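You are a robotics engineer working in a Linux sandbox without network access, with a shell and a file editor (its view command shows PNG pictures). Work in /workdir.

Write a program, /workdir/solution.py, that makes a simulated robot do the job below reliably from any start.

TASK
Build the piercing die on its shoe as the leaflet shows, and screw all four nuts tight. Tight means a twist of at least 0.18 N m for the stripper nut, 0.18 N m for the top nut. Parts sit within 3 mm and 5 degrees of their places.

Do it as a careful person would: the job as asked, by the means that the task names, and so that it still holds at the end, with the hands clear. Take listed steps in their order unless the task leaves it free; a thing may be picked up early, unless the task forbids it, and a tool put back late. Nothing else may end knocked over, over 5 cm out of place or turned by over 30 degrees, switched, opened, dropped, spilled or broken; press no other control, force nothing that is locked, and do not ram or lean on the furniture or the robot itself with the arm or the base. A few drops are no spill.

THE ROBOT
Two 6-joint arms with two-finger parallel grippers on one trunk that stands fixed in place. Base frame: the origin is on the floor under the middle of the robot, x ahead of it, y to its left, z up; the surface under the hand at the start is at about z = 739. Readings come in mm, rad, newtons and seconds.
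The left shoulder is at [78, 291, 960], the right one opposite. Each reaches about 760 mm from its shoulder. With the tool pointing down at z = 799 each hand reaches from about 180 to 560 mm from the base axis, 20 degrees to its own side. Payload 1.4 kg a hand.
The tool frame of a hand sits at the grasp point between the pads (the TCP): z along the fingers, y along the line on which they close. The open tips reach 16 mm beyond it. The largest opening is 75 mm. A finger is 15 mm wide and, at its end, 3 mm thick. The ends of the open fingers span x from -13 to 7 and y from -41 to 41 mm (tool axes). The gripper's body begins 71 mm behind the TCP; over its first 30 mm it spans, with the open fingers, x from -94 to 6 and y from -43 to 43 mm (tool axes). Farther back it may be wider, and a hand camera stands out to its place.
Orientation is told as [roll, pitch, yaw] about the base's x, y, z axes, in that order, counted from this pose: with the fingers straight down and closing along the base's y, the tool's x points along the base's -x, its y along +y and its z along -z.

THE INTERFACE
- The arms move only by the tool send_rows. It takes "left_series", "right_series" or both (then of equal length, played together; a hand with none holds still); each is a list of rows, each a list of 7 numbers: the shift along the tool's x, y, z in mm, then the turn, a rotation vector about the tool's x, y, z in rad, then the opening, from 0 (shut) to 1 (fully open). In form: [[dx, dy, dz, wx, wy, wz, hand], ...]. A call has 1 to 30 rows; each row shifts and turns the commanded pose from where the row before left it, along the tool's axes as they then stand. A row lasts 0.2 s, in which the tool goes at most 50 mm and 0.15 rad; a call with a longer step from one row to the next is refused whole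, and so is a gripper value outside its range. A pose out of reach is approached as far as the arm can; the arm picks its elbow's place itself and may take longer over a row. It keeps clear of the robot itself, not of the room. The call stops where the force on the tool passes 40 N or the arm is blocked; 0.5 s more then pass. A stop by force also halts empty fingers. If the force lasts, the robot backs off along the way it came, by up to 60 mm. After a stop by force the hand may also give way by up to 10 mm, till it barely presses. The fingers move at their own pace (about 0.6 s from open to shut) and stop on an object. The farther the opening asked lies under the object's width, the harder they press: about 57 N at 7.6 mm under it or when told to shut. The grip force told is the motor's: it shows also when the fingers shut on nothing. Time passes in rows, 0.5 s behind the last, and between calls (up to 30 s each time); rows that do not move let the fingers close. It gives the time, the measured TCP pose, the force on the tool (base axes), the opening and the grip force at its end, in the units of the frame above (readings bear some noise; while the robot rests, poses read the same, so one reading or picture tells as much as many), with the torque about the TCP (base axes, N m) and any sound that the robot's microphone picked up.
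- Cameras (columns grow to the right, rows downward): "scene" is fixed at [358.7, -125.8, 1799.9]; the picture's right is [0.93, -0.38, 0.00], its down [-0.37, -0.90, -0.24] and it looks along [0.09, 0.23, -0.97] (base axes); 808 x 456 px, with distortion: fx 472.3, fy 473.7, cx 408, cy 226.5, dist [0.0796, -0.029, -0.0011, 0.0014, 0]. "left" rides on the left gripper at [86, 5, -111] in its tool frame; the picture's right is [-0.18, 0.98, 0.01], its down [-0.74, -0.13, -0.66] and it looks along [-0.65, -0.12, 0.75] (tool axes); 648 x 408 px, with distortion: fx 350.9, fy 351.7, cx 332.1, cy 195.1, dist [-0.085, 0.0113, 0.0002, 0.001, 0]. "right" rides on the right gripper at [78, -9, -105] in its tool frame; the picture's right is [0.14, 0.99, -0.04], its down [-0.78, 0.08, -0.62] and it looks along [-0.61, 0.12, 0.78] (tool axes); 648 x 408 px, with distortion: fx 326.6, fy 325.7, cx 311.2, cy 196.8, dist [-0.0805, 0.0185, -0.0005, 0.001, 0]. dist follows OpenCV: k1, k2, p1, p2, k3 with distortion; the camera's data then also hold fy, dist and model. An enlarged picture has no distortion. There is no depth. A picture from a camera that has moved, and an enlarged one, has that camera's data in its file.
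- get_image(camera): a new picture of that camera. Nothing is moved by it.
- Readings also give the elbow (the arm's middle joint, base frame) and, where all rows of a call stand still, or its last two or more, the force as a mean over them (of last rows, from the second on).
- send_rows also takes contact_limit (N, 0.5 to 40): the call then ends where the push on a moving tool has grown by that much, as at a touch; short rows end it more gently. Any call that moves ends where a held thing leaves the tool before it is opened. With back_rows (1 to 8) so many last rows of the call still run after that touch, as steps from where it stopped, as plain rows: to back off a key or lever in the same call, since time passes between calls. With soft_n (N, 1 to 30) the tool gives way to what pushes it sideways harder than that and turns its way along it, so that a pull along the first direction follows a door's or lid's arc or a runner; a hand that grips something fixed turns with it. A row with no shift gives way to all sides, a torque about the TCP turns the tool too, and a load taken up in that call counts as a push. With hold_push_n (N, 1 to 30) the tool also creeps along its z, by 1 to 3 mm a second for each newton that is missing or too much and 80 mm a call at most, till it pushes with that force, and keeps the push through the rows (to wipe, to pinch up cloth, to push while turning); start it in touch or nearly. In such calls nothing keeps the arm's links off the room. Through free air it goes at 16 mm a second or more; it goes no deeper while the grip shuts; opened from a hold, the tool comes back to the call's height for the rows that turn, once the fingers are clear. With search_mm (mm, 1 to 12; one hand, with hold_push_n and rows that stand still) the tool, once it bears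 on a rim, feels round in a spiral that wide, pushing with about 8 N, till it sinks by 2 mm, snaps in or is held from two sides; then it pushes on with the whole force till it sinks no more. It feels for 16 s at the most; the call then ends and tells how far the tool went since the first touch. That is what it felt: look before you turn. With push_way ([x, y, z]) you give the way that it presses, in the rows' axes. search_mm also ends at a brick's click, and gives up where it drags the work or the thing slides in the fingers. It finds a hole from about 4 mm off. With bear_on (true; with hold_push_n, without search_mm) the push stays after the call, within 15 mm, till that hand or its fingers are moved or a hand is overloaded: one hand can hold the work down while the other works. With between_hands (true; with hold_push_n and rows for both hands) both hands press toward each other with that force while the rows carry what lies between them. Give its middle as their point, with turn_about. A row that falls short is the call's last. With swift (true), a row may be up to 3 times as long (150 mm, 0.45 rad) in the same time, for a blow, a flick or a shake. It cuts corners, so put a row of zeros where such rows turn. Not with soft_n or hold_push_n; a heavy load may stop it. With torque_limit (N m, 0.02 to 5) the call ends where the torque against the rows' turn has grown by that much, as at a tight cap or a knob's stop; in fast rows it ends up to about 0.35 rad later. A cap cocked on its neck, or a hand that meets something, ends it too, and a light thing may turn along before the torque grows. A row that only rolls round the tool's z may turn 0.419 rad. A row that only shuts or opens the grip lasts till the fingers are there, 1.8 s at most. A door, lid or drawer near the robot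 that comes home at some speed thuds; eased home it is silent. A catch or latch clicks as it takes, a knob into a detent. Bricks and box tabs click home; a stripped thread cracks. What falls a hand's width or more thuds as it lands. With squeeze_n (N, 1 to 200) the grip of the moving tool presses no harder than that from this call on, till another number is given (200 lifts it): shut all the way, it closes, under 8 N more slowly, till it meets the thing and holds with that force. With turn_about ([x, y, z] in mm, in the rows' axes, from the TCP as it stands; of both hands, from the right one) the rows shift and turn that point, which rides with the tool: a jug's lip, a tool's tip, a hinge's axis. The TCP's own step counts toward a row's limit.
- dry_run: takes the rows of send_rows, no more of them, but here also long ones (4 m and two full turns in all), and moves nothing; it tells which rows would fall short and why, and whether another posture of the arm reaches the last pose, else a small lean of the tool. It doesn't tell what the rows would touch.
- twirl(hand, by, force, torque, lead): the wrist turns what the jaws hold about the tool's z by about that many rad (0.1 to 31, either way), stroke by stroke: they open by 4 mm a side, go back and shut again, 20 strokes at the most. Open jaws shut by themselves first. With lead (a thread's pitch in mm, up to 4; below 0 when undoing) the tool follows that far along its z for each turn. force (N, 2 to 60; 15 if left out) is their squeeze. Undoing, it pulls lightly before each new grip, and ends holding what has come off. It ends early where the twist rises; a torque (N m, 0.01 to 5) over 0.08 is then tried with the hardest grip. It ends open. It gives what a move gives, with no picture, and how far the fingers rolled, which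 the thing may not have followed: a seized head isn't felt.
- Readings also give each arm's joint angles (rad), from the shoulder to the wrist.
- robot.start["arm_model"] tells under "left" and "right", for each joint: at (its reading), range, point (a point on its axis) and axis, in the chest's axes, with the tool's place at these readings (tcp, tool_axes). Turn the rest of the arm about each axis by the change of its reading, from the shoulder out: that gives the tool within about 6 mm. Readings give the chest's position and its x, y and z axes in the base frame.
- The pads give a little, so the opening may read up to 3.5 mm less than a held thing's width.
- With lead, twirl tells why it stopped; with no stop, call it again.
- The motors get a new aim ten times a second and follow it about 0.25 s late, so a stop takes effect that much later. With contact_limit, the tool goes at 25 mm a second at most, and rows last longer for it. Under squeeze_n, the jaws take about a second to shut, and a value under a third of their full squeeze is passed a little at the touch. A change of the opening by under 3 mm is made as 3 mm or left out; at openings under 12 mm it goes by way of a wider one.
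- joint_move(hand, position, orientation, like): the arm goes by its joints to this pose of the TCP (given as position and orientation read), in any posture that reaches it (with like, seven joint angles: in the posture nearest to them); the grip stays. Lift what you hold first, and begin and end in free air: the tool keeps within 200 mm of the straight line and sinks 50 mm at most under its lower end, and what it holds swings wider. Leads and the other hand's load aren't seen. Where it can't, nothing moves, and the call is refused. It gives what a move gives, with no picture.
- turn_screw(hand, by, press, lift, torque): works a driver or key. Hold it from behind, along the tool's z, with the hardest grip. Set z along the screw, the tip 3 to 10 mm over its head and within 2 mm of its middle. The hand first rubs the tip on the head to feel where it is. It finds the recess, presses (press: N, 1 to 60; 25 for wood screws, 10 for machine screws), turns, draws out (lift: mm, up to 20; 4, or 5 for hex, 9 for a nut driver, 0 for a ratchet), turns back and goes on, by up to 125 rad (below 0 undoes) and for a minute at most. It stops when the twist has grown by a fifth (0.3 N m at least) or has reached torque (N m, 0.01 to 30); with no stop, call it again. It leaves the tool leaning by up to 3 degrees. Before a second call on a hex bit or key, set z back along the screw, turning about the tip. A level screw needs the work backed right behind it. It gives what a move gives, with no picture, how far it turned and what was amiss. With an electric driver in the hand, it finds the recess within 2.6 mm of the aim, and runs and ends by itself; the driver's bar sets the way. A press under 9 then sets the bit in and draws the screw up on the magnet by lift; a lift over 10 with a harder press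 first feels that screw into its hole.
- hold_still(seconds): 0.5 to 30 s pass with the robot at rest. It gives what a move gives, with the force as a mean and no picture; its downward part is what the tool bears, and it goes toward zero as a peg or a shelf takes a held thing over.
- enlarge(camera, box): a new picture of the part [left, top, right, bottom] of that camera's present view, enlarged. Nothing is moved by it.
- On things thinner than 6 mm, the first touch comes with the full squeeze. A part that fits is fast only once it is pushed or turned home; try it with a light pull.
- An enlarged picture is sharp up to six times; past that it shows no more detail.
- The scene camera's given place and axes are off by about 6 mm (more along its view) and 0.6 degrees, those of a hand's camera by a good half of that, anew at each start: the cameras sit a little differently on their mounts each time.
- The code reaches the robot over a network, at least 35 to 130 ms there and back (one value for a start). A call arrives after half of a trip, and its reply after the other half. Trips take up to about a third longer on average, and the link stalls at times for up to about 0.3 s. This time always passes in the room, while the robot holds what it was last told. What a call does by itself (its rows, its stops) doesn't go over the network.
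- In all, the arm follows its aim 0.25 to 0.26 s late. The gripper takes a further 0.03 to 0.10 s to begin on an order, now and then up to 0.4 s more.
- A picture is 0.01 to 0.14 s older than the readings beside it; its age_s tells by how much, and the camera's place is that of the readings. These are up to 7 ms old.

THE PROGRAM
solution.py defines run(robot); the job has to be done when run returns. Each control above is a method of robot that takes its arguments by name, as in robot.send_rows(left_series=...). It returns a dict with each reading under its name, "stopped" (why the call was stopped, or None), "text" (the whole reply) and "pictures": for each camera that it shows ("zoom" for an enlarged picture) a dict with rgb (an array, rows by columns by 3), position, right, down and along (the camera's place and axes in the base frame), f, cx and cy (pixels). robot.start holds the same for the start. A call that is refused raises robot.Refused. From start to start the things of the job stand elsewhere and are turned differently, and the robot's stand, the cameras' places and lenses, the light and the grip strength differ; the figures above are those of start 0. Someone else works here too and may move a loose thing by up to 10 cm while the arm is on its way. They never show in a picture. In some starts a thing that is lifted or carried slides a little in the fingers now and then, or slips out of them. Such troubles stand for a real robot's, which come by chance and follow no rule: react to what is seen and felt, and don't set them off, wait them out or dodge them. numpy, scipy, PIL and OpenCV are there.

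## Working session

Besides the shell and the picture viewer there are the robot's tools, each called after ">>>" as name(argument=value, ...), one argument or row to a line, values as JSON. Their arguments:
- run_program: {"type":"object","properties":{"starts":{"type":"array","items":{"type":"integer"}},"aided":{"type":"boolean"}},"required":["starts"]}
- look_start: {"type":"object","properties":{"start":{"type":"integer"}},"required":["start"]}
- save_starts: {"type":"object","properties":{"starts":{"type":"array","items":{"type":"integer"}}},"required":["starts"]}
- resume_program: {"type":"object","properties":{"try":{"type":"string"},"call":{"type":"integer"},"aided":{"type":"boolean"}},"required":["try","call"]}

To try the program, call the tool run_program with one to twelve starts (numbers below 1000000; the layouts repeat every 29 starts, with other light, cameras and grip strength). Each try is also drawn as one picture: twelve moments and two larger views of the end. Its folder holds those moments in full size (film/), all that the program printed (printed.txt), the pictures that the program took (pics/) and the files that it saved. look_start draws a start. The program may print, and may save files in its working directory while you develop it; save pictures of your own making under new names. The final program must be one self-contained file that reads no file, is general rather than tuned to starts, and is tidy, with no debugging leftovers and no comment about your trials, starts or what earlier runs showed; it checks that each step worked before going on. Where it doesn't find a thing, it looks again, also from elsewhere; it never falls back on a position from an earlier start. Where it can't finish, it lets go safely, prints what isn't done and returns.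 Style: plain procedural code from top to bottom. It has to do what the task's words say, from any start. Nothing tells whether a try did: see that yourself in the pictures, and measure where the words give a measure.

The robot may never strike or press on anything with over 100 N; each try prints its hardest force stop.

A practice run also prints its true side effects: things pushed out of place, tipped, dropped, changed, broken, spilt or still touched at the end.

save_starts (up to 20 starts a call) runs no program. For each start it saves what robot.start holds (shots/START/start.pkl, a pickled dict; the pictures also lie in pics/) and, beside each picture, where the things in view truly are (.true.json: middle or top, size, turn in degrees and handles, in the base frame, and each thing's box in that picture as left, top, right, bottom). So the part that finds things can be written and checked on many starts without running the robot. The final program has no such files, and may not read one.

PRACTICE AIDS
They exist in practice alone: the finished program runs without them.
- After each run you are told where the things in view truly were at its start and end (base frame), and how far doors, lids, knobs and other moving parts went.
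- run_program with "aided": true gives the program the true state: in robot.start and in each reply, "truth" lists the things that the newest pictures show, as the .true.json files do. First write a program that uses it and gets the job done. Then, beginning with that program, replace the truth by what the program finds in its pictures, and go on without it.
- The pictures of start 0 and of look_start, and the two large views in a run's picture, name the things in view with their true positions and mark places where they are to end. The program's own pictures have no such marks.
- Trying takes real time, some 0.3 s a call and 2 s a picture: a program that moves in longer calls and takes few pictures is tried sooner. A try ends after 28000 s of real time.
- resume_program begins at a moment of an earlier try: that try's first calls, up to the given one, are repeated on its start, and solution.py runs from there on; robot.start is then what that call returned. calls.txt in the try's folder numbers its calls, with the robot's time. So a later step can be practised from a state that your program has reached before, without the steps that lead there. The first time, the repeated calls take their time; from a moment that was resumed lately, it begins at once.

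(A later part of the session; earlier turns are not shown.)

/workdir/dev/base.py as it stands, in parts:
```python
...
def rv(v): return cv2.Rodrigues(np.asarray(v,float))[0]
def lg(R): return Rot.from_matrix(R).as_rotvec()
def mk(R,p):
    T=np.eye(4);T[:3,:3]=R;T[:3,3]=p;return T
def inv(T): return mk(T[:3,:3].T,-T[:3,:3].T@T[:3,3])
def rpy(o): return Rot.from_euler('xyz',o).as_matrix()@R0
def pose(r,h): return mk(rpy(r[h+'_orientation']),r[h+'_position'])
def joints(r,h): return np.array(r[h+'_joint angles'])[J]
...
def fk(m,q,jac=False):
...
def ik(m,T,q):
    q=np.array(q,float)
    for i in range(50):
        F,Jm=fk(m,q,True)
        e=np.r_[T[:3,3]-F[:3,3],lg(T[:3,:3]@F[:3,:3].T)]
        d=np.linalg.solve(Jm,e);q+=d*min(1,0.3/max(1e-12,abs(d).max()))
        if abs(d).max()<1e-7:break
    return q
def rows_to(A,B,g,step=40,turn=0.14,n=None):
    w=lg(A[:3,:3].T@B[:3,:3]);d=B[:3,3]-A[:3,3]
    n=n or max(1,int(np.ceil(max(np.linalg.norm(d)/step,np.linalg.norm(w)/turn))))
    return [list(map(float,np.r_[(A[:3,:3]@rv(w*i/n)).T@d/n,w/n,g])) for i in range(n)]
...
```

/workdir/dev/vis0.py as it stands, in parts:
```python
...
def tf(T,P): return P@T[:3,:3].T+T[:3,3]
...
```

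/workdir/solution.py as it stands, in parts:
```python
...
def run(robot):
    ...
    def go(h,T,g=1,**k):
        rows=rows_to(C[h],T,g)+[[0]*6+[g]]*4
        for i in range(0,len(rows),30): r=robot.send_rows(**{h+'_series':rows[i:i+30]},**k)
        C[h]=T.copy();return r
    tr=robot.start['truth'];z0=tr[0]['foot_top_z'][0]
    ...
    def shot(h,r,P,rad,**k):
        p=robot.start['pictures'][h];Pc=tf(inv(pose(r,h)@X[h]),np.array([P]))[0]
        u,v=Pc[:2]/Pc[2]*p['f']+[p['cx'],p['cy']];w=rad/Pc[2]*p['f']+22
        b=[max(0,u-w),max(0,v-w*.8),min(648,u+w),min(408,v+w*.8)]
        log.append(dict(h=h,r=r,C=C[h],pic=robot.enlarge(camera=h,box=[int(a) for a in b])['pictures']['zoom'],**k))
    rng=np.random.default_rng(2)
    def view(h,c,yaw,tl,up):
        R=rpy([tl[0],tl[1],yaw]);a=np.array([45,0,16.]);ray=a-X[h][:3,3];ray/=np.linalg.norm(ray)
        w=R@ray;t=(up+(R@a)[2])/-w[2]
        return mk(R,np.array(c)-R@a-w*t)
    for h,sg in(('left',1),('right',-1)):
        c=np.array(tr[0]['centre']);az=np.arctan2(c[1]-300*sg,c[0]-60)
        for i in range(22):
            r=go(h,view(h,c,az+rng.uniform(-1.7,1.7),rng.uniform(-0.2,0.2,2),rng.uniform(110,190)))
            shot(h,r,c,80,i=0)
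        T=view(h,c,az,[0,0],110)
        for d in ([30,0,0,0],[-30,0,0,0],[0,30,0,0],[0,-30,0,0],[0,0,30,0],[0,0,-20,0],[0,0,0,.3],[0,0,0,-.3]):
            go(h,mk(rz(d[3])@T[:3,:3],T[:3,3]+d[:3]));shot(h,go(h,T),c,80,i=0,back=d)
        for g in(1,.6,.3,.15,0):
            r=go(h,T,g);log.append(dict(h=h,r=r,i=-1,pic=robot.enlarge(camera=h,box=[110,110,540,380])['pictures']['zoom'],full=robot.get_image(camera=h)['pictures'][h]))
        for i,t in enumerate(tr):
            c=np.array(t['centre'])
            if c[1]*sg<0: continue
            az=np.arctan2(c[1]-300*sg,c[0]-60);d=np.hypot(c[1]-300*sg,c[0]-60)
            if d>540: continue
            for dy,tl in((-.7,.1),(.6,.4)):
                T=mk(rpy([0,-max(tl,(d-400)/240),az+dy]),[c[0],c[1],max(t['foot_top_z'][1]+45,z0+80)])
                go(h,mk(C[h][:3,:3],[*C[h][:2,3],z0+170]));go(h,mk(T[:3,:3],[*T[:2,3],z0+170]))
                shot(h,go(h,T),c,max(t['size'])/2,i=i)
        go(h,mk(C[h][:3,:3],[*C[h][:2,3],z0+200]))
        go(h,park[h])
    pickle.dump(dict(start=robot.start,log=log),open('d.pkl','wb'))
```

```bash
cd /workdir; head -5 runs/008_start7/calls.txt | cut -c1-300; awk 'length>60' runs/008_start7/calls.txt | cut -c1-300 | tail -12; cat > tmp/cal2.py <<'EOF'
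exec(open('/workdir/dev/vis0.py').read())
from scipy.optimize import least_squares
import sys
out=pickle.load(open(sys.argv[1],'rb'))
def frames(m,q):
    T=np.eye(4);ax=[];pt=[]
    for k,j in enumerate(J):
        a=np.array(m['axis'][j]);a=a/np.linalg.norm(a);p=np.array(m['point'][j])+[0,0,960]
        ax.append(T[:3,:3]@a);pt.append(T[:3,:3]@p+T[:3,3])
        R=rv(a*(q[k]-m['at'][j]));T=T@mk(R,p-R@p)
    return np.array(ax),np.array(pt)
def grav(m,q,T):
    ax,pt=frames(m,q)
    ms=[(1,1.1,(pt[1]+pt[2])/2),(2,.7,(pt[2]+pt[3])/2),(3,.45,pt[3]*.3+pt[4]*.7),(4,.37,pt[5]),(5,1.,tf(T,np.array([[-35,0,-100.]]))[0])]
    return np.array([sum(ax[j]@np.cross(c-pt[j],[0,0,-9.81*w])/1000 for l,w,c in ms if l>=j) for j in range(6)])
for s,o in out.items():
  for h in('left','right'):
    m=o['model'][h];ob=[b for b in o['obs'] if b['h']==h and b['n']>300 and b['score']>.45]
    X=np.mean([b['X'] for b in ob],0);X[:3,:3]=Rot.from_matrix(X[:3,:3]).as_matrix()
    rows=[];ys=[]
    for b in ob:
        P=pose(b['r'],h);q=ik(m,P,joints(b['r'],h));E=o['S']@inv(b['T'])@inv(X)
        _,Jm=fk(m,q,True);g=grav(m,q,P);qc=ik(m,b['C'],q)
        b.update(P=P,q=q,E=E,g=g,dq=q-qc)
    def res(x,use):
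        z=np.zeros(36);z[use]=x;r=[]
        for b in ob:
            F=mk(rv(z[9:12]),z[6:9]*300)@mk(np.eye(3),[-450,0,-750])@fk(m,b['q']+z[:6]+z[18:24]*b['g']+z[24:30]*(b['q']-[.5,.6,1.4,1.1,1.57,0])+z[30:36]*b['dq']*30)@mk(rv(z[15:18]),z[12:15]*300)
            F=mk(np.eye(3),[450,0,750])@F
            D=F@X@b['T']
            r.append(np.r_[D[:3,3]+D[:3,2]*20-o['S'][:3,3]-[0,0,20],np.degrees(lg(D[:3,:3]@o['S'][:3,:3].T))*1.5])
        return np.r_[np.ravel(r),.3*z/np.r_[[.04]*6,[.003]*3,.0003,.0003,.01,[.01]*3,[.005]*3,[.01]*6,[.01]*6,[.02]*6]]
    for name,use in(('off',list(range(18))),('+grav',list(range(24))),('+gain',list(range(30))),('+grav+dq',list(range(24))+list(range(30,36)))):
        r=least_squares(res,np.zeros(len(use)),args=(use,),x_scale=.01,max_nfev=6)
        e=r.fun[:-36].reshape(-1,6)/[1,1,1,1.5,1.5,1.5]
        print(s,h[0],len(ob),name,e.std(0).round(2),np.degrees(r.x[:6]).round(1),(r.x[12:15]*300).round(1),np.degrees(r.x[15:18]).round(1),np.degrees(r.x[18:]).round(2))
        if name=='+grav' and len(sys.argv)>2:
            for b,a in zip(ob,e):
                if 'back' in b: print('    ',b['back'],a.round(2),(b['dq']*1000).round())
EOF
python3 tmp/cal2.py tmp/cal1.pkl | sed 's/  */ /g'
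```

```text
1 2.8 s send_rows
2 5.9 s send_rows
3 9.1 s send_rows
4 9.1 s enlarge
5 12.3 s send_rows
4 l 21 off [0.89 0.92 0.73 0.17 0.37 0.15] [-0.5 0.1 1. 1. 1.3 -0.1] [-0.7 -1. -3.1] [-0.5 -0.3 0. ] []
4 l 21 +grav [0.86 0.92 0.66 0.13 0.36 0.15] [-0.6 0.1 -1.5 1. 1.2 -0.5] [-0.9 -1.8 2.6] [-0.6 -0.3 0. ] [ 0. -0. 0.43 0.39 1.38 0.17]
4 l 21 +gain [0.86 0.8 0.67 0.12 0.37 0.18] [-0.4 0.2 -2.5 1. 1.4 -0.4] [-1. -1.8 2.2] [-0.6 -0.2 0. ] [-0. 0.07 0.44 0.33 -0.14 0.2 -0.78 -0.53 0.35 0.29 -1.22 0.01]
4 l 21 +grav+dq [0.62 0.82 0.65 0.15 0.38 0.16] [-0.7 0.6 -3.1 1.6 1.2 -0.7] [-0.4 -2. 2. ] [-0.5 -0.4 0. ] [-0. 0.01 0.52 0.65 0.53 0.19 -0. 0.02 0.03 0.05 -0.02 -0. ]
4 r 23 off [1.49 1.1 1.34 0.35 0.45 0.34] [ 1.4 0.4 0.5 -4.4 1.5 -0.6] [ 5.4 -1.9 -3.3] [-0.6 0. 0. ] []
4 r 23 +grav [1.47 1. 1.2 0.35 0.5 0.34] [ 1.5 -2.5 2.4 -4.3 1.6 -0.5] [ 4.4 -2. -0.7] [-0.6 0.2 0. ] [-0. 0.14 -0.1 0.18 0.4 -0.06]
4 r 23 +gain [1.33 0.92 1.2 0.35 0.52 0.35] [ 1.5 -3.5 4.8 -5.1 1.8 -0.6] [ 4. -1.8 -1.3] [-0.7 0.1 0. ] [ 0. 0.23 -0.4 0.86 -0.93 0.11 0.3 -0.51 0.07 0.88 -1.19 -0.27]
4 r 23 +grav+dq [1.2 0.98 1.19 0.42 0.46 0.36] [ 1.8 -1.1 2.5 -4.1 1.9 -0.3] [ 4.7 -2.8 -2.6] [-0.6 0.3 0. ] [-0. 0.08 -0.21 -0.11 -0.01 0.17 0.03 0.04 0.03 0.07 0.2 0.02]
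9 l 23 off [0.61 0.92 0.57 0.26 0.16 0.18] [ 1. 0.4 0.7 -3.2 0.7 3. ] [ 5. 1.8 -12.9] [ 0. 0.4 -0.1] []
9 l 23 +grav [0.61 0.92 0.5 0.24 0.19 0.18] [ 0.8 -1.4 1.6 -3.3 0.3 3. ] [ 5.3 1.2 -8.7] [-0.2 0.3 -0.1] [ 0. 0.09 -0.04 0.14 1.25 -0.07]
9 l 23 +gain [0.55 0.9 0.47 0.25 0.24 0.2 ] [ 0.6 -2. 2.1 -3.1 0.4 2.9] [ 6. 1. -6.3] [-0.1 0.2 -0.1] [-0. 0.05 0.03 0.28 -0.03 -0.06 0.77 0.66 0.02 0.03 -1.31 -0.02]
9 l 23 +grav+dq [0.51 0.74 0.5 0.24 0.21 0.18] [ 0.7 -3.2 2.7 -3.3 0.2 2.7] [ 5.5 -0.2 -5.9] [-0.2 0.2 -0. ] [ 0. 0.17 -0.06 0.18 0.63 0.1 0.03 -0.01 -0.01 -0.02 -0.01 0. ]
9 r 19 off [1.2 1.11 1.21 0.52 0.57 0.19] [-1. 0.5 0.9 1. -0.1 -1.2] [-1.8 3.7 -5.2] [ 0. -0.1 -0. ] []
9 r 19 +grav [1.01 1.13 0.88 0.57 0.62 0.19] [-0.9 -1.5 4.9 1.2 -0.1 -1.3] [-1.7 3.6 -3.4] [ 0.2 -0.2 -0. ] [-0. 0.1 -0.63 0.76 -0.41 0.42]
9 r 19 +gain [0.92 0.99 0.78 0.48 0.66 0.28] [-0.6 -0.9 4.3 -0.4 -0. -0.8] [ -1.6 3.4 -12.7] [ 0.1 -0.1 -0. ] [-0. 0.22 -0.58 0.65 0.03 0.26 -1.26 -1.13 0.58 1.53 0.4 -0.36]
9 r 19 +grav+dq [0.83 1.02 0.89 0.51 0.62 0.19] [-1.1 -1.4 4.3 1.3 0.1 -1.5] [-0.8 4.8 -3.2] [ 0. -0.2 -0.1] [-0. 0.13 -0.61 0.46 -0.97 0.24 0.01 0.01 0.01 0. -0.09 0. ]
12 l 25 off [0.87 0.9 1.07 0.31 0.43 0.21] [ 0. 0. 0.9 -0.5 0.8 0.4] [ 0.7 -2. -8.2] [ 0.3 -0.2 0. ] []
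12 l 25 +grav [0.8 0.89 1.03 0.26 0.46 0.21] [-0.1 -1.8 1.3 -0.5 0.4 0.2] [ 1.3 -3. -1.2] [ 0.1 -0.4 0. ] [0. 0.08 0.02 0.45 1.87 0.19]
12 l 25 +gain [0.75 0.81 0.96 0.31 0.44 0.23] [ 0.1 -0.9 0.2 -0.7 0.6 0.4] [ 1.2 -2.6 -3.5] [ 0.3 -0.2 0. ] [-0. 0.12 0.07 0.46 0.27 0.19 -0.55 -0.28 0.55 0.73 -1.15 -0.06]
12 l 25 +grav+dq [0.78 0.85 0.95 0.27 0.48 0.21] [-0.2 -1.2 0.2 -0.1 0.5 -0.1] [ 1.5 -3.2 -0.7] [ 0.2 -0.4 0. ] [-0. 0.07 0.07 0.69 1.05 0.22 0. 0.02 0.02 0.03 -0.02 0.01]
12 r 24 off [2.98 1.81 1.15 0.26 0.39 0.26] [-1.6 0.7 -2.4 7.7 -1. 1.7] [ 2. -2.8 1. ] [-0.3 -0.2 0. ] []
12 r 24 +grav [2.03 2.26 1.16 0.34 0.4 0.27] [-1.5 0.9 4.7 7.5 -0.8 2. ] [ 3.4 -3.7 12.4] [-0.5 0. 0.1] [ 0. -0. -1.42 3.89 2.42 0.71]
12 r 24 +gain [1.67 2.01 1.03 0.33 0.49 0.45] [-0.8 10.2 2.3 4.7 -0.5 2.8] [ 0.4 -4.5 -4.2] [-0.5 0.3 0.2] [-0. -0.76 -0.85 2.75 1.23 -0.06 -2.34 2.25 -1.36 0.01 -1.4 -0.41]
12 r 24 +grav+dq [1.91 2.1 1.16 0.3 0.49 0.23] [-1.3 2.4 3.7 7.7 -0.6 2.3] [ 3.5 -5.1 9.6] [-0.6 0.2 0.1] [ 0. -0.05 -1.46 3.56 2.33 0.29 -0.04 -0.01 0. 0.01 -0.08 0. ]
13 l 22 off [3.49 1.81 2.19 0.39 0.56 0.29] [-1.2 0.4 1.4 3.5 1. 0.2] [ 2.5 -3.1 1.3] [ 0.3 -0.4 0. ] []
13 l 22 +grav [3.48 1.71 1.83 0.26 0.52 0.3 ] [-1.7 -3.4 -4. 4. 0.2 -0.2] [ 3.1 -6.5 10.8] [-0.4 -0.8 0. ] [-0. 0.2 1.13 -0.31 1.68 1.28]
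13 l 22 +gain [2.48 1.46 1.68 0.32 0.61 0.63] [ -0.4 6.1 -11.2 5.1 0.6 0.7] [-1.3 -2.9 3.1] [-0.4 0.2 -0. ] [-0. -0.25 1.33 -1.26 1.98 1.14 -3.21 0.45 -0.07 -0.71 -0.01 0.09]
13 l 22 +grav+dq [3.04 1.81 1.75 0.34 0.57 0.47] [-1.5 -2.1 -5.9 4.2 0.2 -0.4] [ 2.7 -3.7 5. ] [-0.6 -0.6 0. ] [-0. 0.22 0.99 -0.5 2.31 0.94 -0.05 -0.04 0.01 0.01 -0.02 0.01]
13 r 22 off [1.41 1.07 1.55 0.31 0.48 0.56] [-0.1 -1.2 0.6 2. 1.9 -2.5] [ 5.9 3.3 12.6] [-0.8 -0.5 -0.1] []
13 r 22 +grav [1.01 1.05 1.05 0.37 0.42 0.55] [ 0.1 -1.9 12.2 2.8 2. -2.2] [ 5.7 2.2 16.5] [-0.6 -0.5 -0.1] [ 0. 0.03 -2.31 2.79 -2.07 0.69]
13 r 22 +gain [1.03 0.97 1.04 0.33 0.47 0.34] [ 0.5 3.2 8.5 2.1 2.1 -2. ] [4.8 1.5 7.6] [-0.6 -0.1 -0. ] [-0. -0.25 -1.96 2.07 -0.16 0.22 -1.56 0.69 0.14 0.25 1.95 -0.1 ]
13 r 22 +grav+dq [1.02 1.06 0.97 0.38 0.45 0.32] [ 0.3 0.7 11.4 2.8 2.1 -2.5] [ 5.6 1.3 13.6] [-0.7 -0.4 -0. ] [ 0. -0.12 -2.31 2.6 -1.6 0.25 -0.03 0.01 -0. -0.01 -0.06 0.01]
```

```bash
cd /workdir && cat >> dev/vis0.py <<'EOF'
def aik(h,T):
    s=1 if h=='left' else -1
    x,y,z,p=[T[...,:3,i] for i in range(4)]
    W=p-44*x-166.4*z-[60,300*s,960]
    az=np.arctan2(W[...,1],W[...,0]);er=np.stack([np.cos(az),np.sin(az),0*az],-1);n=np.stack([-np.sin(az),np.cos(az),0*az],-1)
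    a4=np.arctan2((z*er).sum(-1),z[...,2])%(2*np.pi)
    r=np.hypot(W[...,0],W[...,1])-20-73.8*np.sin(a4);hh=W[...,2]-73.8*np.cos(a4)
    c=(r*r+hh*hh-264**2-252.3**2)/(2*264*252.3)
    e=np.arccos(np.clip(c,-1,1))
    q2=np.arctan2(r,hh)-np.arctan2(252.3*np.sin(e),264+252.3*np.cos(e));q3=e+.2399
    q5=np.pi/2+s*np.arcsin((z*n).sum(-1))
    q6=s*np.arctan2(-(x*n).sum(-1),(y*n).sum(-1))
    return np.stack([-s*az,q2,q3,a4-q2-q3,q5,q6],-1)
def okay(h,T):
    q=aik(h,T);return q[2]>.55 and abs(q[3])<1.5 and abs(q[5])<2.0
EOF
python3 - <<'EOF'
exec(open('/workdir/dev/vis0.py').read())
d=pickle.load(open('/workdir/runs/006_start4/d.pkl','rb'))
print(np.abs([aik(l['h'],pose(l['r'],l['h']))-joints(l['r'],l['h']) for l in d['log']]).max(0))
for l in d['log']:
    e=pose(l['r'],l['h'])[:3,3]-l['C'][:3,3]
    if np.linalg.norm(e)>7: print(e,aik(l['h'],l['C']),l['r']['stopped'],[k for k in l['r'] if not k.startswith(('left_','right_'))])
s=open('/workdir/solution.py').read()
s=s.replace("""            r=go(h,view(h,c,az+rng.uniform(-1.7,1.7),rng.uniform(-0.2,0.2,2),rng.uniform(110,190)))
""","""            while True:
                T=view(h,c,az+rng.uniform(-1.7,1.7),rng.uniform(-0.35,0.2,2),rng.uniform(110,190))
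                if okay(h,T): break
            r=go(h,T)
""").replace("""        rows=rows_to(C[h],T,g)+[[0]*6+[g]]*4
""","""        m=robot.start['arm_model'][h];qa,qb=aik(h,C[h]),aik(h,T);n=int(abs(qa-qb).max()/.15)+1
        W=[C[h]]+[fk(m,qa+(qb-qa)*i/n) for i in range(1,n)]+[T]
        rows=sum([rows_to(a,b,g) for a,b in zip(W,W[1:])],[])+[[0]*6+[g]]*4
""").replace("""        C[h]=T.copy();return r""","""        if np.linalg.norm(pose(r,h)[:3,3]-T[:3,3])>9: print('OFF',pose(r,h)[:3,3]-T[:3,3],qb,r['stopped'],r['text'][:100])
        C[h]=T.copy();return r""").replace("""                go(h,mk(C[h][:3,:3],[*C[h][:2,3],z0+170]));go(h,mk(T[:3,:3],[*T[:2,3],z0+170]))
""","""                if not(okay(h,T) and okay(h,mk(T[:3,:3],[*T[:2,3],z0+160]))): continue
                go(h,mk(C[h][:3,:3],[*C[h][:2,3],z0+160]));go(h,mk(T[:3,:3],[*T[:2,3],z0+160]))
""").replace("z0+200]","z0+160]").replace("        log.append(dict(h=h,r=r,C=C[h],pic=robot.enlarge","        if b[2]>b[0]+20 and b[3]>b[1]+20: log.append(dict(h=h,r=r,C=C[h],pic=robot.enlarge")
s=s.replace("    pickle.dump(dict(start=robot.start,log=log)","""    h='left';go(h,mk(rpy([0,0,0]),[450,100,900]));fine=[]
    for name,rows in (('tiny',[[0,0,.02,0,0,0,1]]),('z.2',[[0,0,.2,0,0,0,1]]),('z.2x5',[[0,0,.2,0,0,0,1]]*5),('x.2',[[.2,0,0,0,0,0,1]]),('x-.2',[[-.2,0,0,0,0,0,1]]),('y.2',[[0,.2,0,0,0,0,1]]),('y-.2+rest',[[0,-.2,0,0,0,0,1]]+[[0]*6+[1]]*4),('zero',[[0]*6+[1]])):
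        for i in range(10):
            r=robot.send_rows(left_series=rows);fine.append((name,r))
    pickle.dump(dict(start=robot.start,log=log,fine=fine)""")
open('/workdir/solution.py','w').write(s)
EOF
```

```text
[0.002 0.006 0.012 0.006 0.002 0.002]
[-30.407  44.023  16.995] [ 0.675  1.3    0.24   1.602  1.571 -0.198] None ['stopped', 'text', 'clock', 'left hand out of reach, approached as far as the arm can', "left joints allow a turn about the tool's z of", 'chest position', 'chest axes', 'truth', 'pictures']
[-108.546   25.326   14.444] [0.433 1.074 0.539 1.529 1.571 0.682] None ['stopped', 'text', 'clock', "left joints allow a turn about the tool's z of", 'chest position', 'chest axes', 'truth', 'pictures']
[-51.626  12.797  17.215] [ 0.677  1.236  0.24   1.666  1.571 -0.094] None ['stopped', 'text', 'clock', "left joints allow a turn about the tool's z of", 'chest position', 'chest axes', 'truth', 'pictures']
[-107.687   11.354   15.967] [0.431 1.077 0.314 1.751 1.571 0.67 ] None ['stopped', 'text', 'clock', "left joints allow a turn about the tool's z of", 'chest position', 'chest axes', 'truth', 'pictures']
[-70.404  34.66   17.106] [0.538 1.146 0.24  1.756 1.571 0.69 ] None ['stopped', 'text', 'clock', "left joints allow a turn about the tool's z of", 'chest position', 'chest axes', 'truth', 'pictures']
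[-88.19   14.115  15.76 ] [0.559 1.177 0.24  1.725 1.571 0.001] None ['stopped', 'text', 'clock', "left joints allow a turn about the tool's z of", 'chest position', 'chest axes', 'truth', 'pictures']
[-73.502  10.111  16.912] [0.512 0.809 1.105 1.228 1.571 1.318] None ['stopped', 'text', 'clock', "left joints allow a turn about the tool's z of", 'chest position', 'chest axes', 'truth', 'pictures']
[-80.952  39.212  17.729] [0.546 1.229 0.24  1.741 1.656 0.416] None ['stopped', 'text', 'clock', "left joints allow a turn about the tool's z of", 'chest position', 'chest axes', 'truth', 'pictures']
[-87.838  69.153  14.911] [0.423 1.205 0.24  1.706 1.429 0.675] None ['stopped', 'text', 'clock', "left joints allow a turn about the tool's z of", 'chest position', 'chest axes', 'truth', 'pictures']
[ -5.072 109.693  41.876] [ 0.802  1.29   0.24   1.776  1.569 -0.853] None ['stopped', 'text', 'clock', 'left hand out of reach, approached as far as the arm can', "left joints allow a turn about the tool's z of", 'chest position', 'chest axes', 'truth', 'pictures']
[ 91.905 105.615  10.553] [ 1.001  0.778  0.99   1.35   1.646 -1.29 ] None ['stopped', 'text', 'clock', 'left hand out of reach, approached as far as the arm can', "left joints allow a turn about the tool's z of", 'chest position', 'chest axes', 'truth', 'pictures']
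[-173.114    6.938   11.34 ] [0.484 1.207 0.24  1.741 1.739 0.919] None ['stopped', 'text', 'clock', 'left hand out of reach, approached as far as the arm can', "left joints allow a turn about the tool's z of", 'chest position', 'chest axes', 'truth', 'pictures']
[-39.974 -34.304  47.156] [ 0.887  0.829  1.04   1.25   1.705 -1.348] None ['stopped', 'text', 'clock', 'left hand out of reach, approached as far as the arm can', "left joints allow a turn about the tool's z of", 'chest position', 'chest axes', 'truth', 'pictures']
[-136.629  -16.201   31.788] [0.506 1.232 0.24  1.675 1.439 0.811] None ['stopped', 'text', 'clock', 'left hand out of reach, approached as far as the arm can', "left joints allow a turn about the tool's z of", 'chest position', 'chest axes', 'truth', 'pictures']
[-75.795 -46.734  48.605] [ 0.794  0.909  0.8    1.32   1.582 -0.44 ] None ['stopped', 'text', 'clock', "left joints allow a turn about the tool's z of", 'chest position', 'chest axes', 'truth', 'pictures']
[-55.483 -29.261  43.714] [ 0.844  1.131  0.24   1.719  1.557 -1.107] None ['stopped', 'text', 'clock', "left joints allow a turn about the tool's z of", 'chest position', 'chest axes', 'truth', 'pictures']
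[-184.21   -41.858   25.443] [0.52  1.075 0.551 1.504 1.675 0.359] None ['stopped', 'text', 'clock', "left joints allow a turn about the tool's z of", 'chest position', 'chest axes', 'truth', 'pictures']
[-53.231  24.827  44.501] [ 0.762  1.256  0.24   1.67   1.426 -0.684] None ['stopped', 'text', 'clock', "left joints allow a turn about the tool's z of", 'chest position', 'chest axes', 'truth', 'pictures']
[-148.602   18.574   25.599] [ 0.623  1.247  0.24   1.629  1.615 -0.259] None ['stopped', 'text', 'clock', "left joints allow a turn about the tool's z of", 'chest position', 'chest axes', 'truth', 'pictures']
[-116.369  -40.278   35.656] [ 0.661  0.926  0.801  1.303  1.517 -0.126] None ['stopped', 'text', 'clock', "left joints allow a turn about the tool's z of", 'chest position', 'chest axes', 'truth', 'pictures']
[-20.6   -73.4    10.127] [0.694 1.178 0.24  1.724 1.571 0.694] None ['stopped', 'text', 'clock', 'right hand out of reach, approached as far as the arm can', "right joints allow a turn about the tool's z of", 'chest position', 'chest axes', 'truth', 'pictures']
[-23.6 -73.4  11.3] [0.694 1.386 0.24  1.516 1.571 0.694] None ['stopped', 'text', 'clock', "right joints allow a turn about the tool's z of", 'chest position', 'chest axes', 'truth', 'pictures']
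[-23.3 -73.5  11.3] [0.694 1.386 0.24  1.516 1.571 0.694] None ['stopped', 'text', 'clock', "right joints allow a turn about the tool's z of", 'chest position', 'chest axes', 'truth', 'pictures']
[-24.5 -74.3   8.2] [0.694 1.386 0.24  1.516 1.571 0.694] None ['stopped', 'text', 'clock', "right joints allow a turn about the tool's z of", 'chest position', 'chest axes', 'truth', 'pictures']
[-22.2 -71.7  10.1] [0.694 1.386 0.24  1.516 1.571 0.694] None ['stopped', 'text', 'clock', "right joints allow a turn about the tool's z of", 'chest position', 'chest axes', 'truth', 'pictures']
[ -69.057 -139.954   24.433] [ 0.806  1.326  0.24   1.575  1.571 -0.273] None ['stopped', 'text', 'clock', 'right hand out of reach, approached as far as the arm can', "right joints allow a turn about the tool's z of", 'chest position', 'chest axes', 'truth', 'pictures']
[-103.757  -57.561   20.493] [0.783 1.186 0.24  1.716 1.571 0.072] None ['stopped', 'text', 'clock', "right joints allow a turn about the tool's z of", 'chest position', 'chest axes', 'truth', 'pictures']
[-169.796 -119.818   20.603] [0.573 1.191 0.24  1.711 1.571 0.52 ] None ['stopped', 'text', 'clock', "right joints allow a turn about the tool's z of", 'chest position', 'chest axes', 'truth', 'pictures']
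[-153.47   -98.572   22.113] [0.636 1.211 0.24  1.691 1.571 0.22 ] None ['stopped', 'text', 'clock', "right joints allow a turn about the tool's z of", 'chest position', 'chest axes', 'truth', 'pictures']
[-113.952  -79.776   21.794] [0.674 1.239 0.24  1.663 1.571 0.986] None ['stopped', 'text', 'clock', "right joints allow a turn about the tool's z of", 'chest position', 'chest axes', 'truth', 'pictures']
[-64.273 -50.37   22.883] [ 0.95   1.232  0.24   1.669  1.571 -1.414] None ['stopped', 'text', 'clock', "right joints allow a turn about the tool's z of", 'chest position', 'chest axes', 'truth', 'pictures']
[-129.027 -113.39    -0.764] [0.74  1.246 0.24  1.656 1.571 0.345] None ['stopped', 'text', 'clock', 'right hand out of reach, approached as far as the arm can', "right joints allow a turn about the tool's z of", 'chest position', 'chest axes', 'truth', 'pictures']
[-112.51  -115.17    -1.686] [0.619 1.22  0.24  1.634 1.543 0.346] None ['stopped', 'text', 'clock', "right joints allow a turn about the tool's z of", 'chest position', 'chest axes', 'truth', 'pictures']
[ -90.992 -158.831    9.254] [ 1.035  1.15   0.499  1.449  1.659 -1.323] None ['stopped', 'text', 'clock', 'right hand out of reach, approached as far as the arm can', "right joints allow a turn about the tool's z of", 'the right forearm leant on something, up to 25 N', 'chest position', 'chest axes', 'truth', 'pictures']
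[-127.235 -225.24     2.475] [0.611 1.238 0.24  1.527 1.477 0.53 ] None ['stopped', 'text', 'clock', "right joints allow a turn about the tool's z of", 'the right forearm leant on something, up to 25 N', 'chest position', 'chest axes', 'truth', 'pictures']
[-129.138 -188.805    4.19 ] [0.683 1.263 0.24  1.477 1.554 0.395] None ['stopped', 'text', 'clock', "right joints allow a turn about the tool's z of", 'chest position', 'chest axes', 'truth', 'pictures']
[-132.571 -217.271    3.911] [0.604 1.223 0.24  1.642 1.582 0.797] None ['stopped', 'text', 'clock', "right joints allow a turn about the tool's z of", 'chest position', 'chest axes', 'truth', 'pictures']
[-102.344 -169.716   10.599] [ 0.903  1.25   0.24   1.722  1.65  -0.193] None ['stopped', 'text', 'clock', "right joints allow a turn about the tool's z of", 'chest position', 'chest axes', 'truth', 'pictures']
[-118.632 -167.481    7.155] [ 0.881  1.207  0.24   1.724  1.589 -0.8  ] None ['stopped', 'text', 'clock', "right joints allow a turn about the tool's z of", 'chest position', 'chest axes', 'truth', 'pictures']
[-136.884 -182.275    5.695] [0.646 1.027 0.633 1.312 1.594 1.048] None ['stopped', 'text', 'clock', "right joints allow a turn about the tool's z of", 'chest position', 'chest axes', 'truth', 'pictures']
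[-138.335 -183.383    7.116] [0.669 1.16  0.24  1.829 1.714 1.176] None ['stopped', 'text', 'clock', "right joints allow a turn about the tool's z of", 'chest position', 'chest axes', 'truth', 'pictures']
[-112.767 -165.379    8.552] [ 0.927  1.275  0.24   1.724  1.603 -1.363] None ['stopped', 'text', 'clock', "right joints allow a turn about the tool's z of", 'chest position', 'chest axes', 'truth', 'pictures']
[-136.511 -174.745    4.283] [0.719 1.29  0.24  1.692 1.668 0.446] None ['stopped', 'text', 'clock', "right joints allow a turn about the tool's z of", 'chest position', 'chest axes', 'truth', 'pictures']
[-119.562 -173.561    8.192] [ 0.838  1.277  0.24   1.679  1.558 -0.731] None ['stopped', 'text', 'clock', "right joints allow a turn about the tool's z of", 'chest position', 'chest axes', 'truth', 'pictures']
[-129.144 -183.078    4.338] [0.763 1.165 0.24  1.677 1.752 0.405] None ['stopped', 'text', 'clock', "right joints allow a turn about the tool's z of", 'chest position', 'chest axes', 'truth', 'pictures']
```

>>> run_program(
  starts=[4,7,11],
  aided=true,
)

```text
start 4: the program ran to its end; ended at 629 s after 380 calls; force stops 0; side effects: none; picture: runs/009_start4/film.png
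truly, at the start (base frame, mm): die shoe middle [427.0, 42.0, 755.0], turned 96.0 degrees; stripper plate middle [328.0, -196.0, 750.0], turned 60.0 degrees; punch plate middle [523.0, 45.0, 748.0], turned 94.0 degrees; backing plate middle [384.0, 267.0, 741.0], turned -107.0 degrees; die button middle [444.0, -175.0, 739.0], turned 21.0 degrees; strip guide middle [314.0, 115.0, 737.0], turned 12.0 degrees; guide pillar middle [586.0, 318.0, 784.0], turned 145.0 degrees; die spring middle [526.0, 491.0, 756.0], turned 158.0 degrees; headed punch middle [545.0, -127.0, 768.0], turned -109.0 degrees; die button middle [406.0, -117.0, 739.0], turned -174.0 degrees; strip guide middle [484.0, 347.0, 737.0], turned -67.0 degrees; guide pillar middle [585.0, 265.0, 784.0], turned 51.0 degrees; die spring middle [634.0, 78.0, 756.0], turned 178.0 degrees; headed punch middle [544.0, -176.0, 768.0], turned -78.0 degrees; stripper nut middle [517.0, 193.0, 738.0], turned 101.0 degrees; top nut middle [262.0, 275.0, 738.0], turned -151.0 degrees
truly, at the end (base frame, mm): die shoe middle [427.0, 42.0, 755.0], turned 96.0 degrees; stripper plate middle [328.0, -196.0, 750.0], turned 60.0 degrees; punch plate middle [523.0, 45.0, 748.0], turned 94.0 degrees; backing plate middle [384.0, 267.0, 741.0], turned -107.0 degrees; die button middle [444.0, -175.0, 739.0], turned 21.0 degrees; strip guide middle [314.0, 115.0, 737.0], turned 12.0 degrees; guide pillar middle [586.0, 318.0, 784.0], turned 145.0 degrees; die spring middle [526.0, 491.0, 756.0], turned 158.0 degrees; headed punch middle [545.0, -127.0, 768.0], turned -109.0 degrees; die button middle [406.0, -117.0, 739.0], turned -174.0 degrees; strip guide middle [484.0, 347.0, 737.0], turned -67.0 degrees;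 guide pillar middle [585.0, 265.0, 784.0], turned 51.0 degrees; die spring middle [634.0, 78.0, 756.0], turned 178.0 degrees; headed punch middle [544.0, -176.0, 768.0], turned -78.0 degrees; stripper nut middle [517.0, 193.0, 738.0], turned 101.0 degrees; top nut middle [262.0, 275.0, 738.0], turned -151.0 degrees
t_position: [325.6, 256.0, 1009.9]
left_orientation: [0.103, 0.147, -0.607]
left_con
OFF [-66.2 -18.    9.4] [0.444 0.556 1.453 1.053 1.632 0.655] None clock: 513.0
left_position: [325.6, 256.0, 1009.9]
left_orientation: [0.103, 0.147, -0.607]
left_con
OFF [-66.5   2.6  13.8] [0.444 0.659 1.621 0.782 1.632 0.655] None clock: 515.0
left_position: [325.6, 256.0, 1009.9]
left_orientation: [0.103, 0.147, -0.607]
left_con
OFF [-67.4 -19.1  10. ] [0.444 0.556 1.453 1.053 1.632 0.655] None clock: 517.1
left_position: [325.6, 256.0, 1009.9]
left_orientation: [0.103, 0.147, -0.607]
left_con
OFF [-69.2 -21.4  10.7] [ 0.45   0.339  1.784  0.69   1.337 -0.598] None clock: 522.1
left_position: [325.6, 256.0, 1009.9]
left_orientation: [0.103, 0.147, -0.607]
left_con
OFF [-65.7  -1.6  14.7] [ 0.45   0.474  1.943  0.398  1.337 -0.598] None clock: 524.1
left_position: [325.6, 256.0, 1009.9]
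left_orientation: [0.103, 0.147, -0.607]
left_con
OFF [-67.3 -19.3  11.3] [ 0.45   0.339  1.784  0.69   1.337 -0.598] None clock: 526.2
left_position: [325.6, 256.0, 1009.9]
left_orientation: [0.103, 0.147, -0.607]
left_con
OFF [-105.4  -68.6  -10.7] [0.287 0.775 1.104 0.946 1.845 0.692] None clock: 531.2
left_position: [325.6, 256.0, 1009.9]
left_orientation: [0.103, 0.147, -0.607]
left_con
OFF [-105.1  -57.4   -7.4] [0.287 0.811 1.239 0.776 1.845 0.692] None clock: 533.0
left_position: [325.6, 256.0, 1009.9]
left_orientation: [0.103, 0.147, -0.607]
left_con
OFF [-104.   -71.2  -11.3] [0.287 0.775 1.104 0.946 1.845 0.692] None clock: 534.8
left_position: [325.6, 256.0, 1009.9]
left_orientation: [0.103, 0.147, -0.607]
left_con
OFF [-109.9  -73.   -11.3] [ 0.219  0.758  1.136  0.905  1.33  -0.59 ] None clock: 539.8
left_position: [325.6, 256.0, 1009.9]
left_orientation: [0.103, 0.147, -0.607]
left_con
OFF [-105.8  -59.    -5.2] [ 0.219  0.796  1.267  0.736  1.33  -0.59 ] None clock: 541.6
left_position: [325.6, 256.0, 1009.9]
left_orientation: [0.103, 0.147, -0.607]
left_con
OFF [-105.6  -71.4  -10.4] [ 0.219  0.758  1.136  0.905  1.33  -0.59 ] None clock: 543.5
left_position: [325.6, 256.0, 1009.9]
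left_orientation: [0.103, 0.147, -0.607]
left_con
OFF [-99.6  41.7 -74.4] [-0.485  0.084  1.738  1.32   1.571 -0.085] None clock: 546.0
left_position: [325.6, 256.0, 1009.9]
left_orientation: [0.103, 0.147, -0.607]
left_con
OFF [-305.6 -143.    -8.1] [0.432 0.895 0.855 1.391 1.571 0.432] None clock: 550.2
left_position: [144.4, -43.0, 891.9]
left_orientation: [0.045, 0.168, -1.014]
left_cont

start 7: the program ran to its end; ended at 639 s after 387 calls; force stops 0; side effects: none; picture: runs/009_start7/film.png
truly, at the start (base frame, mm): die shoe middle [418.0, 79.0, 760.0], turned 173.0 degrees; stripper plate middle [411.0, 193.0, 755.0], turned -73.0 degrees; punch plate middle [536.0, 138.0, 753.0], turned 106.0 degrees; backing plate middle [423.0, -136.0, 746.0], turned 48.0 degrees; die button middle [356.0, -14.0, 744.0], turned -29.0 degrees; strip guide middle [307.0, 212.0, 742.0], turned -45.0 degrees; guide pillar middle [556.0, 409.0, 788.0], turned -98.0 degrees; die spring middle [306.0, 377.0, 761.0], turned 24.0 degrees; headed punch middle [536.0, -92.0, 772.0], turned -174.0 degrees; die button middle [333.0, -180.0, 744.0], turned -94.0 degrees; strip guide middle [274.0, 318.0, 742.0], turned 74.0 degrees; guide pillar middle [577.0, 362.0, 788.0], turned 148.0 degrees; die spring middle [292.0, -123.0, 761.0], turned 122.0 degrees; headed punch middle [552.0, -137.0, 772.0], turned 166.0 degrees; stripper nut middle [294.0, 66.0, 743.0], turned -1.0 degrees; top nut middle [236.0, 515.0, 743.0], turned 79.0 degrees
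truly, at the end (base frame, mm): die shoe middle [418.0, 79.0, 760.0], turned 173.0 degrees; stripper plate middle [411.0, 193.0, 755.0], turned -73.0 degrees; punch plate middle [536.0, 138.0, 753.0], turned 106.0 degrees; backing plate middle [423.0, -136.0, 746.0], turned 48.0 degrees; die button middle [356.0, -14.0, 744.0], turned -29.0 degrees; strip guide middle [307.0, 212.0, 742.0], turned -45.0 degrees; guide pillar middle [556.0, 409.0, 788.0], turned -98.0 degrees; die spring middle [306.0, 377.0, 761.0], turned 24.0 degrees; headed punch middle [536.0, -92.0, 772.0], turned -174.0 degrees; die button middle [333.0, -180.0, 744.0], turned -94.0 degrees; strip guide middle [274.0, 318.0, 742.0], turned 74.0 degrees; guide pillar middle [577.0, 362.0, 788.0], turned 148.0 degrees; die spring middle [292.0, -123.0, 761.0], turned 122.0 degrees; headed punch middle [552.0, -137.0, 772.0], turned 166.0 degrees; stripper nut middle [294.0, 66.0, 743.0], turned -1.0 degrees; top nut middle [236.0, 515.0, 743.0], turned 79.0 degrees
lock: 520.4
left_position: [280.4, 419.2, 980.2]
left_orientation: [0.007, -0.005, 0.414]
left_cont
OFF [-43.1 -56.  -17.2] [ 0.365 -0.008  2.169  0.655  1.333 -0.61 ] None clock: 522.4
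left_position: [280.4, 419.1, 980.3]
left_orientation: [0.007, -0.005, 0.414]
left_cont
OFF [-46.7 -57.  -17.4] [0.596 0.181 1.948 0.932 1.631 0.642] None clock: 525.6
left_position: [280.4, 419.2, 980.3]
left_orientation: [0.007, -0.005, 0.414]
left_cont
OFF [-44.8 -57.5 -14.8] [0.596 0.297 2.102 0.663 1.631 0.642] None clock: 527.3
left_position: [280.4, 419.2, 980.3]
left_orientation: [0.007, -0.005, 0.414]
left_cont
OFF [-48.  -59.2 -15.9] [0.596 0.181 1.948 0.932 1.631 0.642] None clock: 529.1
left_position: [280.4, 419.2, 980.3]
left_orientation: [0.007, -0.005, 0.414]
left_cont
OFF [-48.  -59.9 -17.5] [ 0.601 -0.032  2.193  0.656  1.333 -0.611] None clock: 534.0
left_position: [280.4, 419.2, 980.3]
left_orientation: [0.007, -0.005, 0.414]
left_cont
OFF [-44.5 -58.3 -16.6] [ 0.601  0.107  2.356  0.354  1.333 -0.611] None clock: 536.0
left_position: [280.4, 419.2, 980.3]
left_orientation: [0.007, -0.005, 0.414]
left_cont
OFF [-45.6 -58.6 -17.6] [ 0.601 -0.032  2.193  0.656  1.333 -0.611] None clock: 538.0
left_position: [280.4, 419.2, 980.3]
left_orientation: [0.007, -0.005, 0.414]
left_cont
OFF [-47.1 -41.7  -3.6] [0.373 0.8   1.053 0.915 1.9   0.69 ] None clock: 543.0
left_position: [280.4, 419.2, 980.3]
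left_orientation: [0.007, -0.005, 0.414]
left_cont
OFF [-47.3 -41.5  -2.7] [0.373 0.833 1.199 0.736 1.9   0.69 ] None clock: 544.7
left_position: [280.4, 419.2, 980.3]
left_orientation: [0.007, -0.005, 0.414]
left_cont
OFF [-47.2 -41.9  -8.3] [0.373 0.8   1.053 0.915 1.9   0.69 ] None clock: 546.5
left_position: [280.4, 419.2, 980.3]
left_orientation: [0.007, -0.005, 0.414]
left_cont
OFF [-44.6 -44.3  -5. ] [ 0.273  0.776  1.098  0.862  1.282 -0.587] None clock: 551.5
left_position: [280.4, 419.2, 980.3]
left_orientation: [0.007, -0.005, 0.414]
left_cont
OFF [-45.  -44.   -4.1] [ 0.273  0.813  1.239  0.685  1.282 -0.587] None clock: 553.2
left_position: [280.4, 419.2, 980.3]
left_orientation: [0.007, -0.005, 0.414]
left_cont
OFF [-44.8 -44.3  -7.8] [ 0.273  0.776  1.098  0.862  1.282 -0.587] None clock: 555.0
left_position: [280.4, 419.2, 980.3]
left_orientation: [0.007, -0.005, 0.414]
left_cont
OFF [-33.3 -58.4 -23.6] [-0.485  0.084  1.738  1.32   1.571 -0.085] None clock: 558.7
left_position: [280.4, 419.1, 980.3]
left_orientation: [0.007, -0.005, 0.414]
left_cont

start 11: the program ran to its end; ended at 644 s after 377 calls; force stops 0; side effects: none; picture: runs/009_start11/film.png
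truly, at the start (base frame, mm): die shoe middle [354.0, 18.0, 762.0], turned -69.0 degrees; stripper plate middle [376.0, -310.0, 758.0], turned 145.0 degrees; punch plate middle [470.0, 79.0, 755.0], turned -93.0 degrees; backing plate middle [407.0, 269.0, 748.0], turned -111.0 degrees; die button middle [521.0, -102.0, 746.0], turned -157.0 degrees; strip guide middle [294.0, 229.0, 743.0], turned 174.0 degrees; guide pillar middle [494.0, 262.0, 792.0], turned -132.0 degrees; die spring middle [333.0, 281.0, 763.0], turned -122.0 degrees; headed punch middle [508.0, -166.0, 775.0], turned -179.0 degrees; die button middle [296.0, -228.0, 746.0], turned -44.0 degrees; strip guide middle [251.0, -79.0, 743.0], turned 19.0 degrees; guide pillar middle [497.0, 208.0, 792.0], turned 9.0 degrees; die spring middle [630.0, -259.0, 763.0], turned 161.0 degrees; headed punch middle [523.0, -214.0, 775.0], turned 117.0 degrees; stripper nut middle [333.0, 224.0, 745.0], turned -71.0 degrees; top nut middle [515.0, -321.0, 745.0], turned 162.0 degrees
truly, at the end (base frame, mm): die shoe middle [354.0, 18.0, 762.0], turned -69.0 degrees; stripper plate middle [376.0, -310.0, 758.0], turned 145.0 degrees; punch plate middle [470.0, 79.0, 755.0], turned -93.0 degrees; backing plate middle [407.0, 269.0, 748.0], turned -111.0 degrees; die button middle [521.0, -102.0, 746.0], turned -157.0 degrees; strip guide middle [294.0, 229.0, 743.0], turned 174.0 degrees; guide pillar middle [494.0, 262.0, 792.0], turned -132.0 degrees; die spring middle [333.0, 281.0, 763.0], turned -122.0 degrees; headed punch middle [508.0, -166.0, 775.0], turned -179.0 degrees; die button middle [296.0, -228.0, 746.0], turned -44.0 degrees; strip guide middle [251.0, -79.0, 743.0], turned 19.0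 degrees; guide pillar middle [497.0, 208.0, 792.0], turned 9.0 degrees; die spring middle [630.0, -259.0, 763.0], turned 161.0 degrees; headed punch middle [523.0, -214.0, 775.0], turned 117.0 degrees; stripper nut middle [333.0, 224.0, 745.0], turned -71.0 degrees; top nut middle [515.0, -321.0, 745.0], turned 162.0 degrees
```

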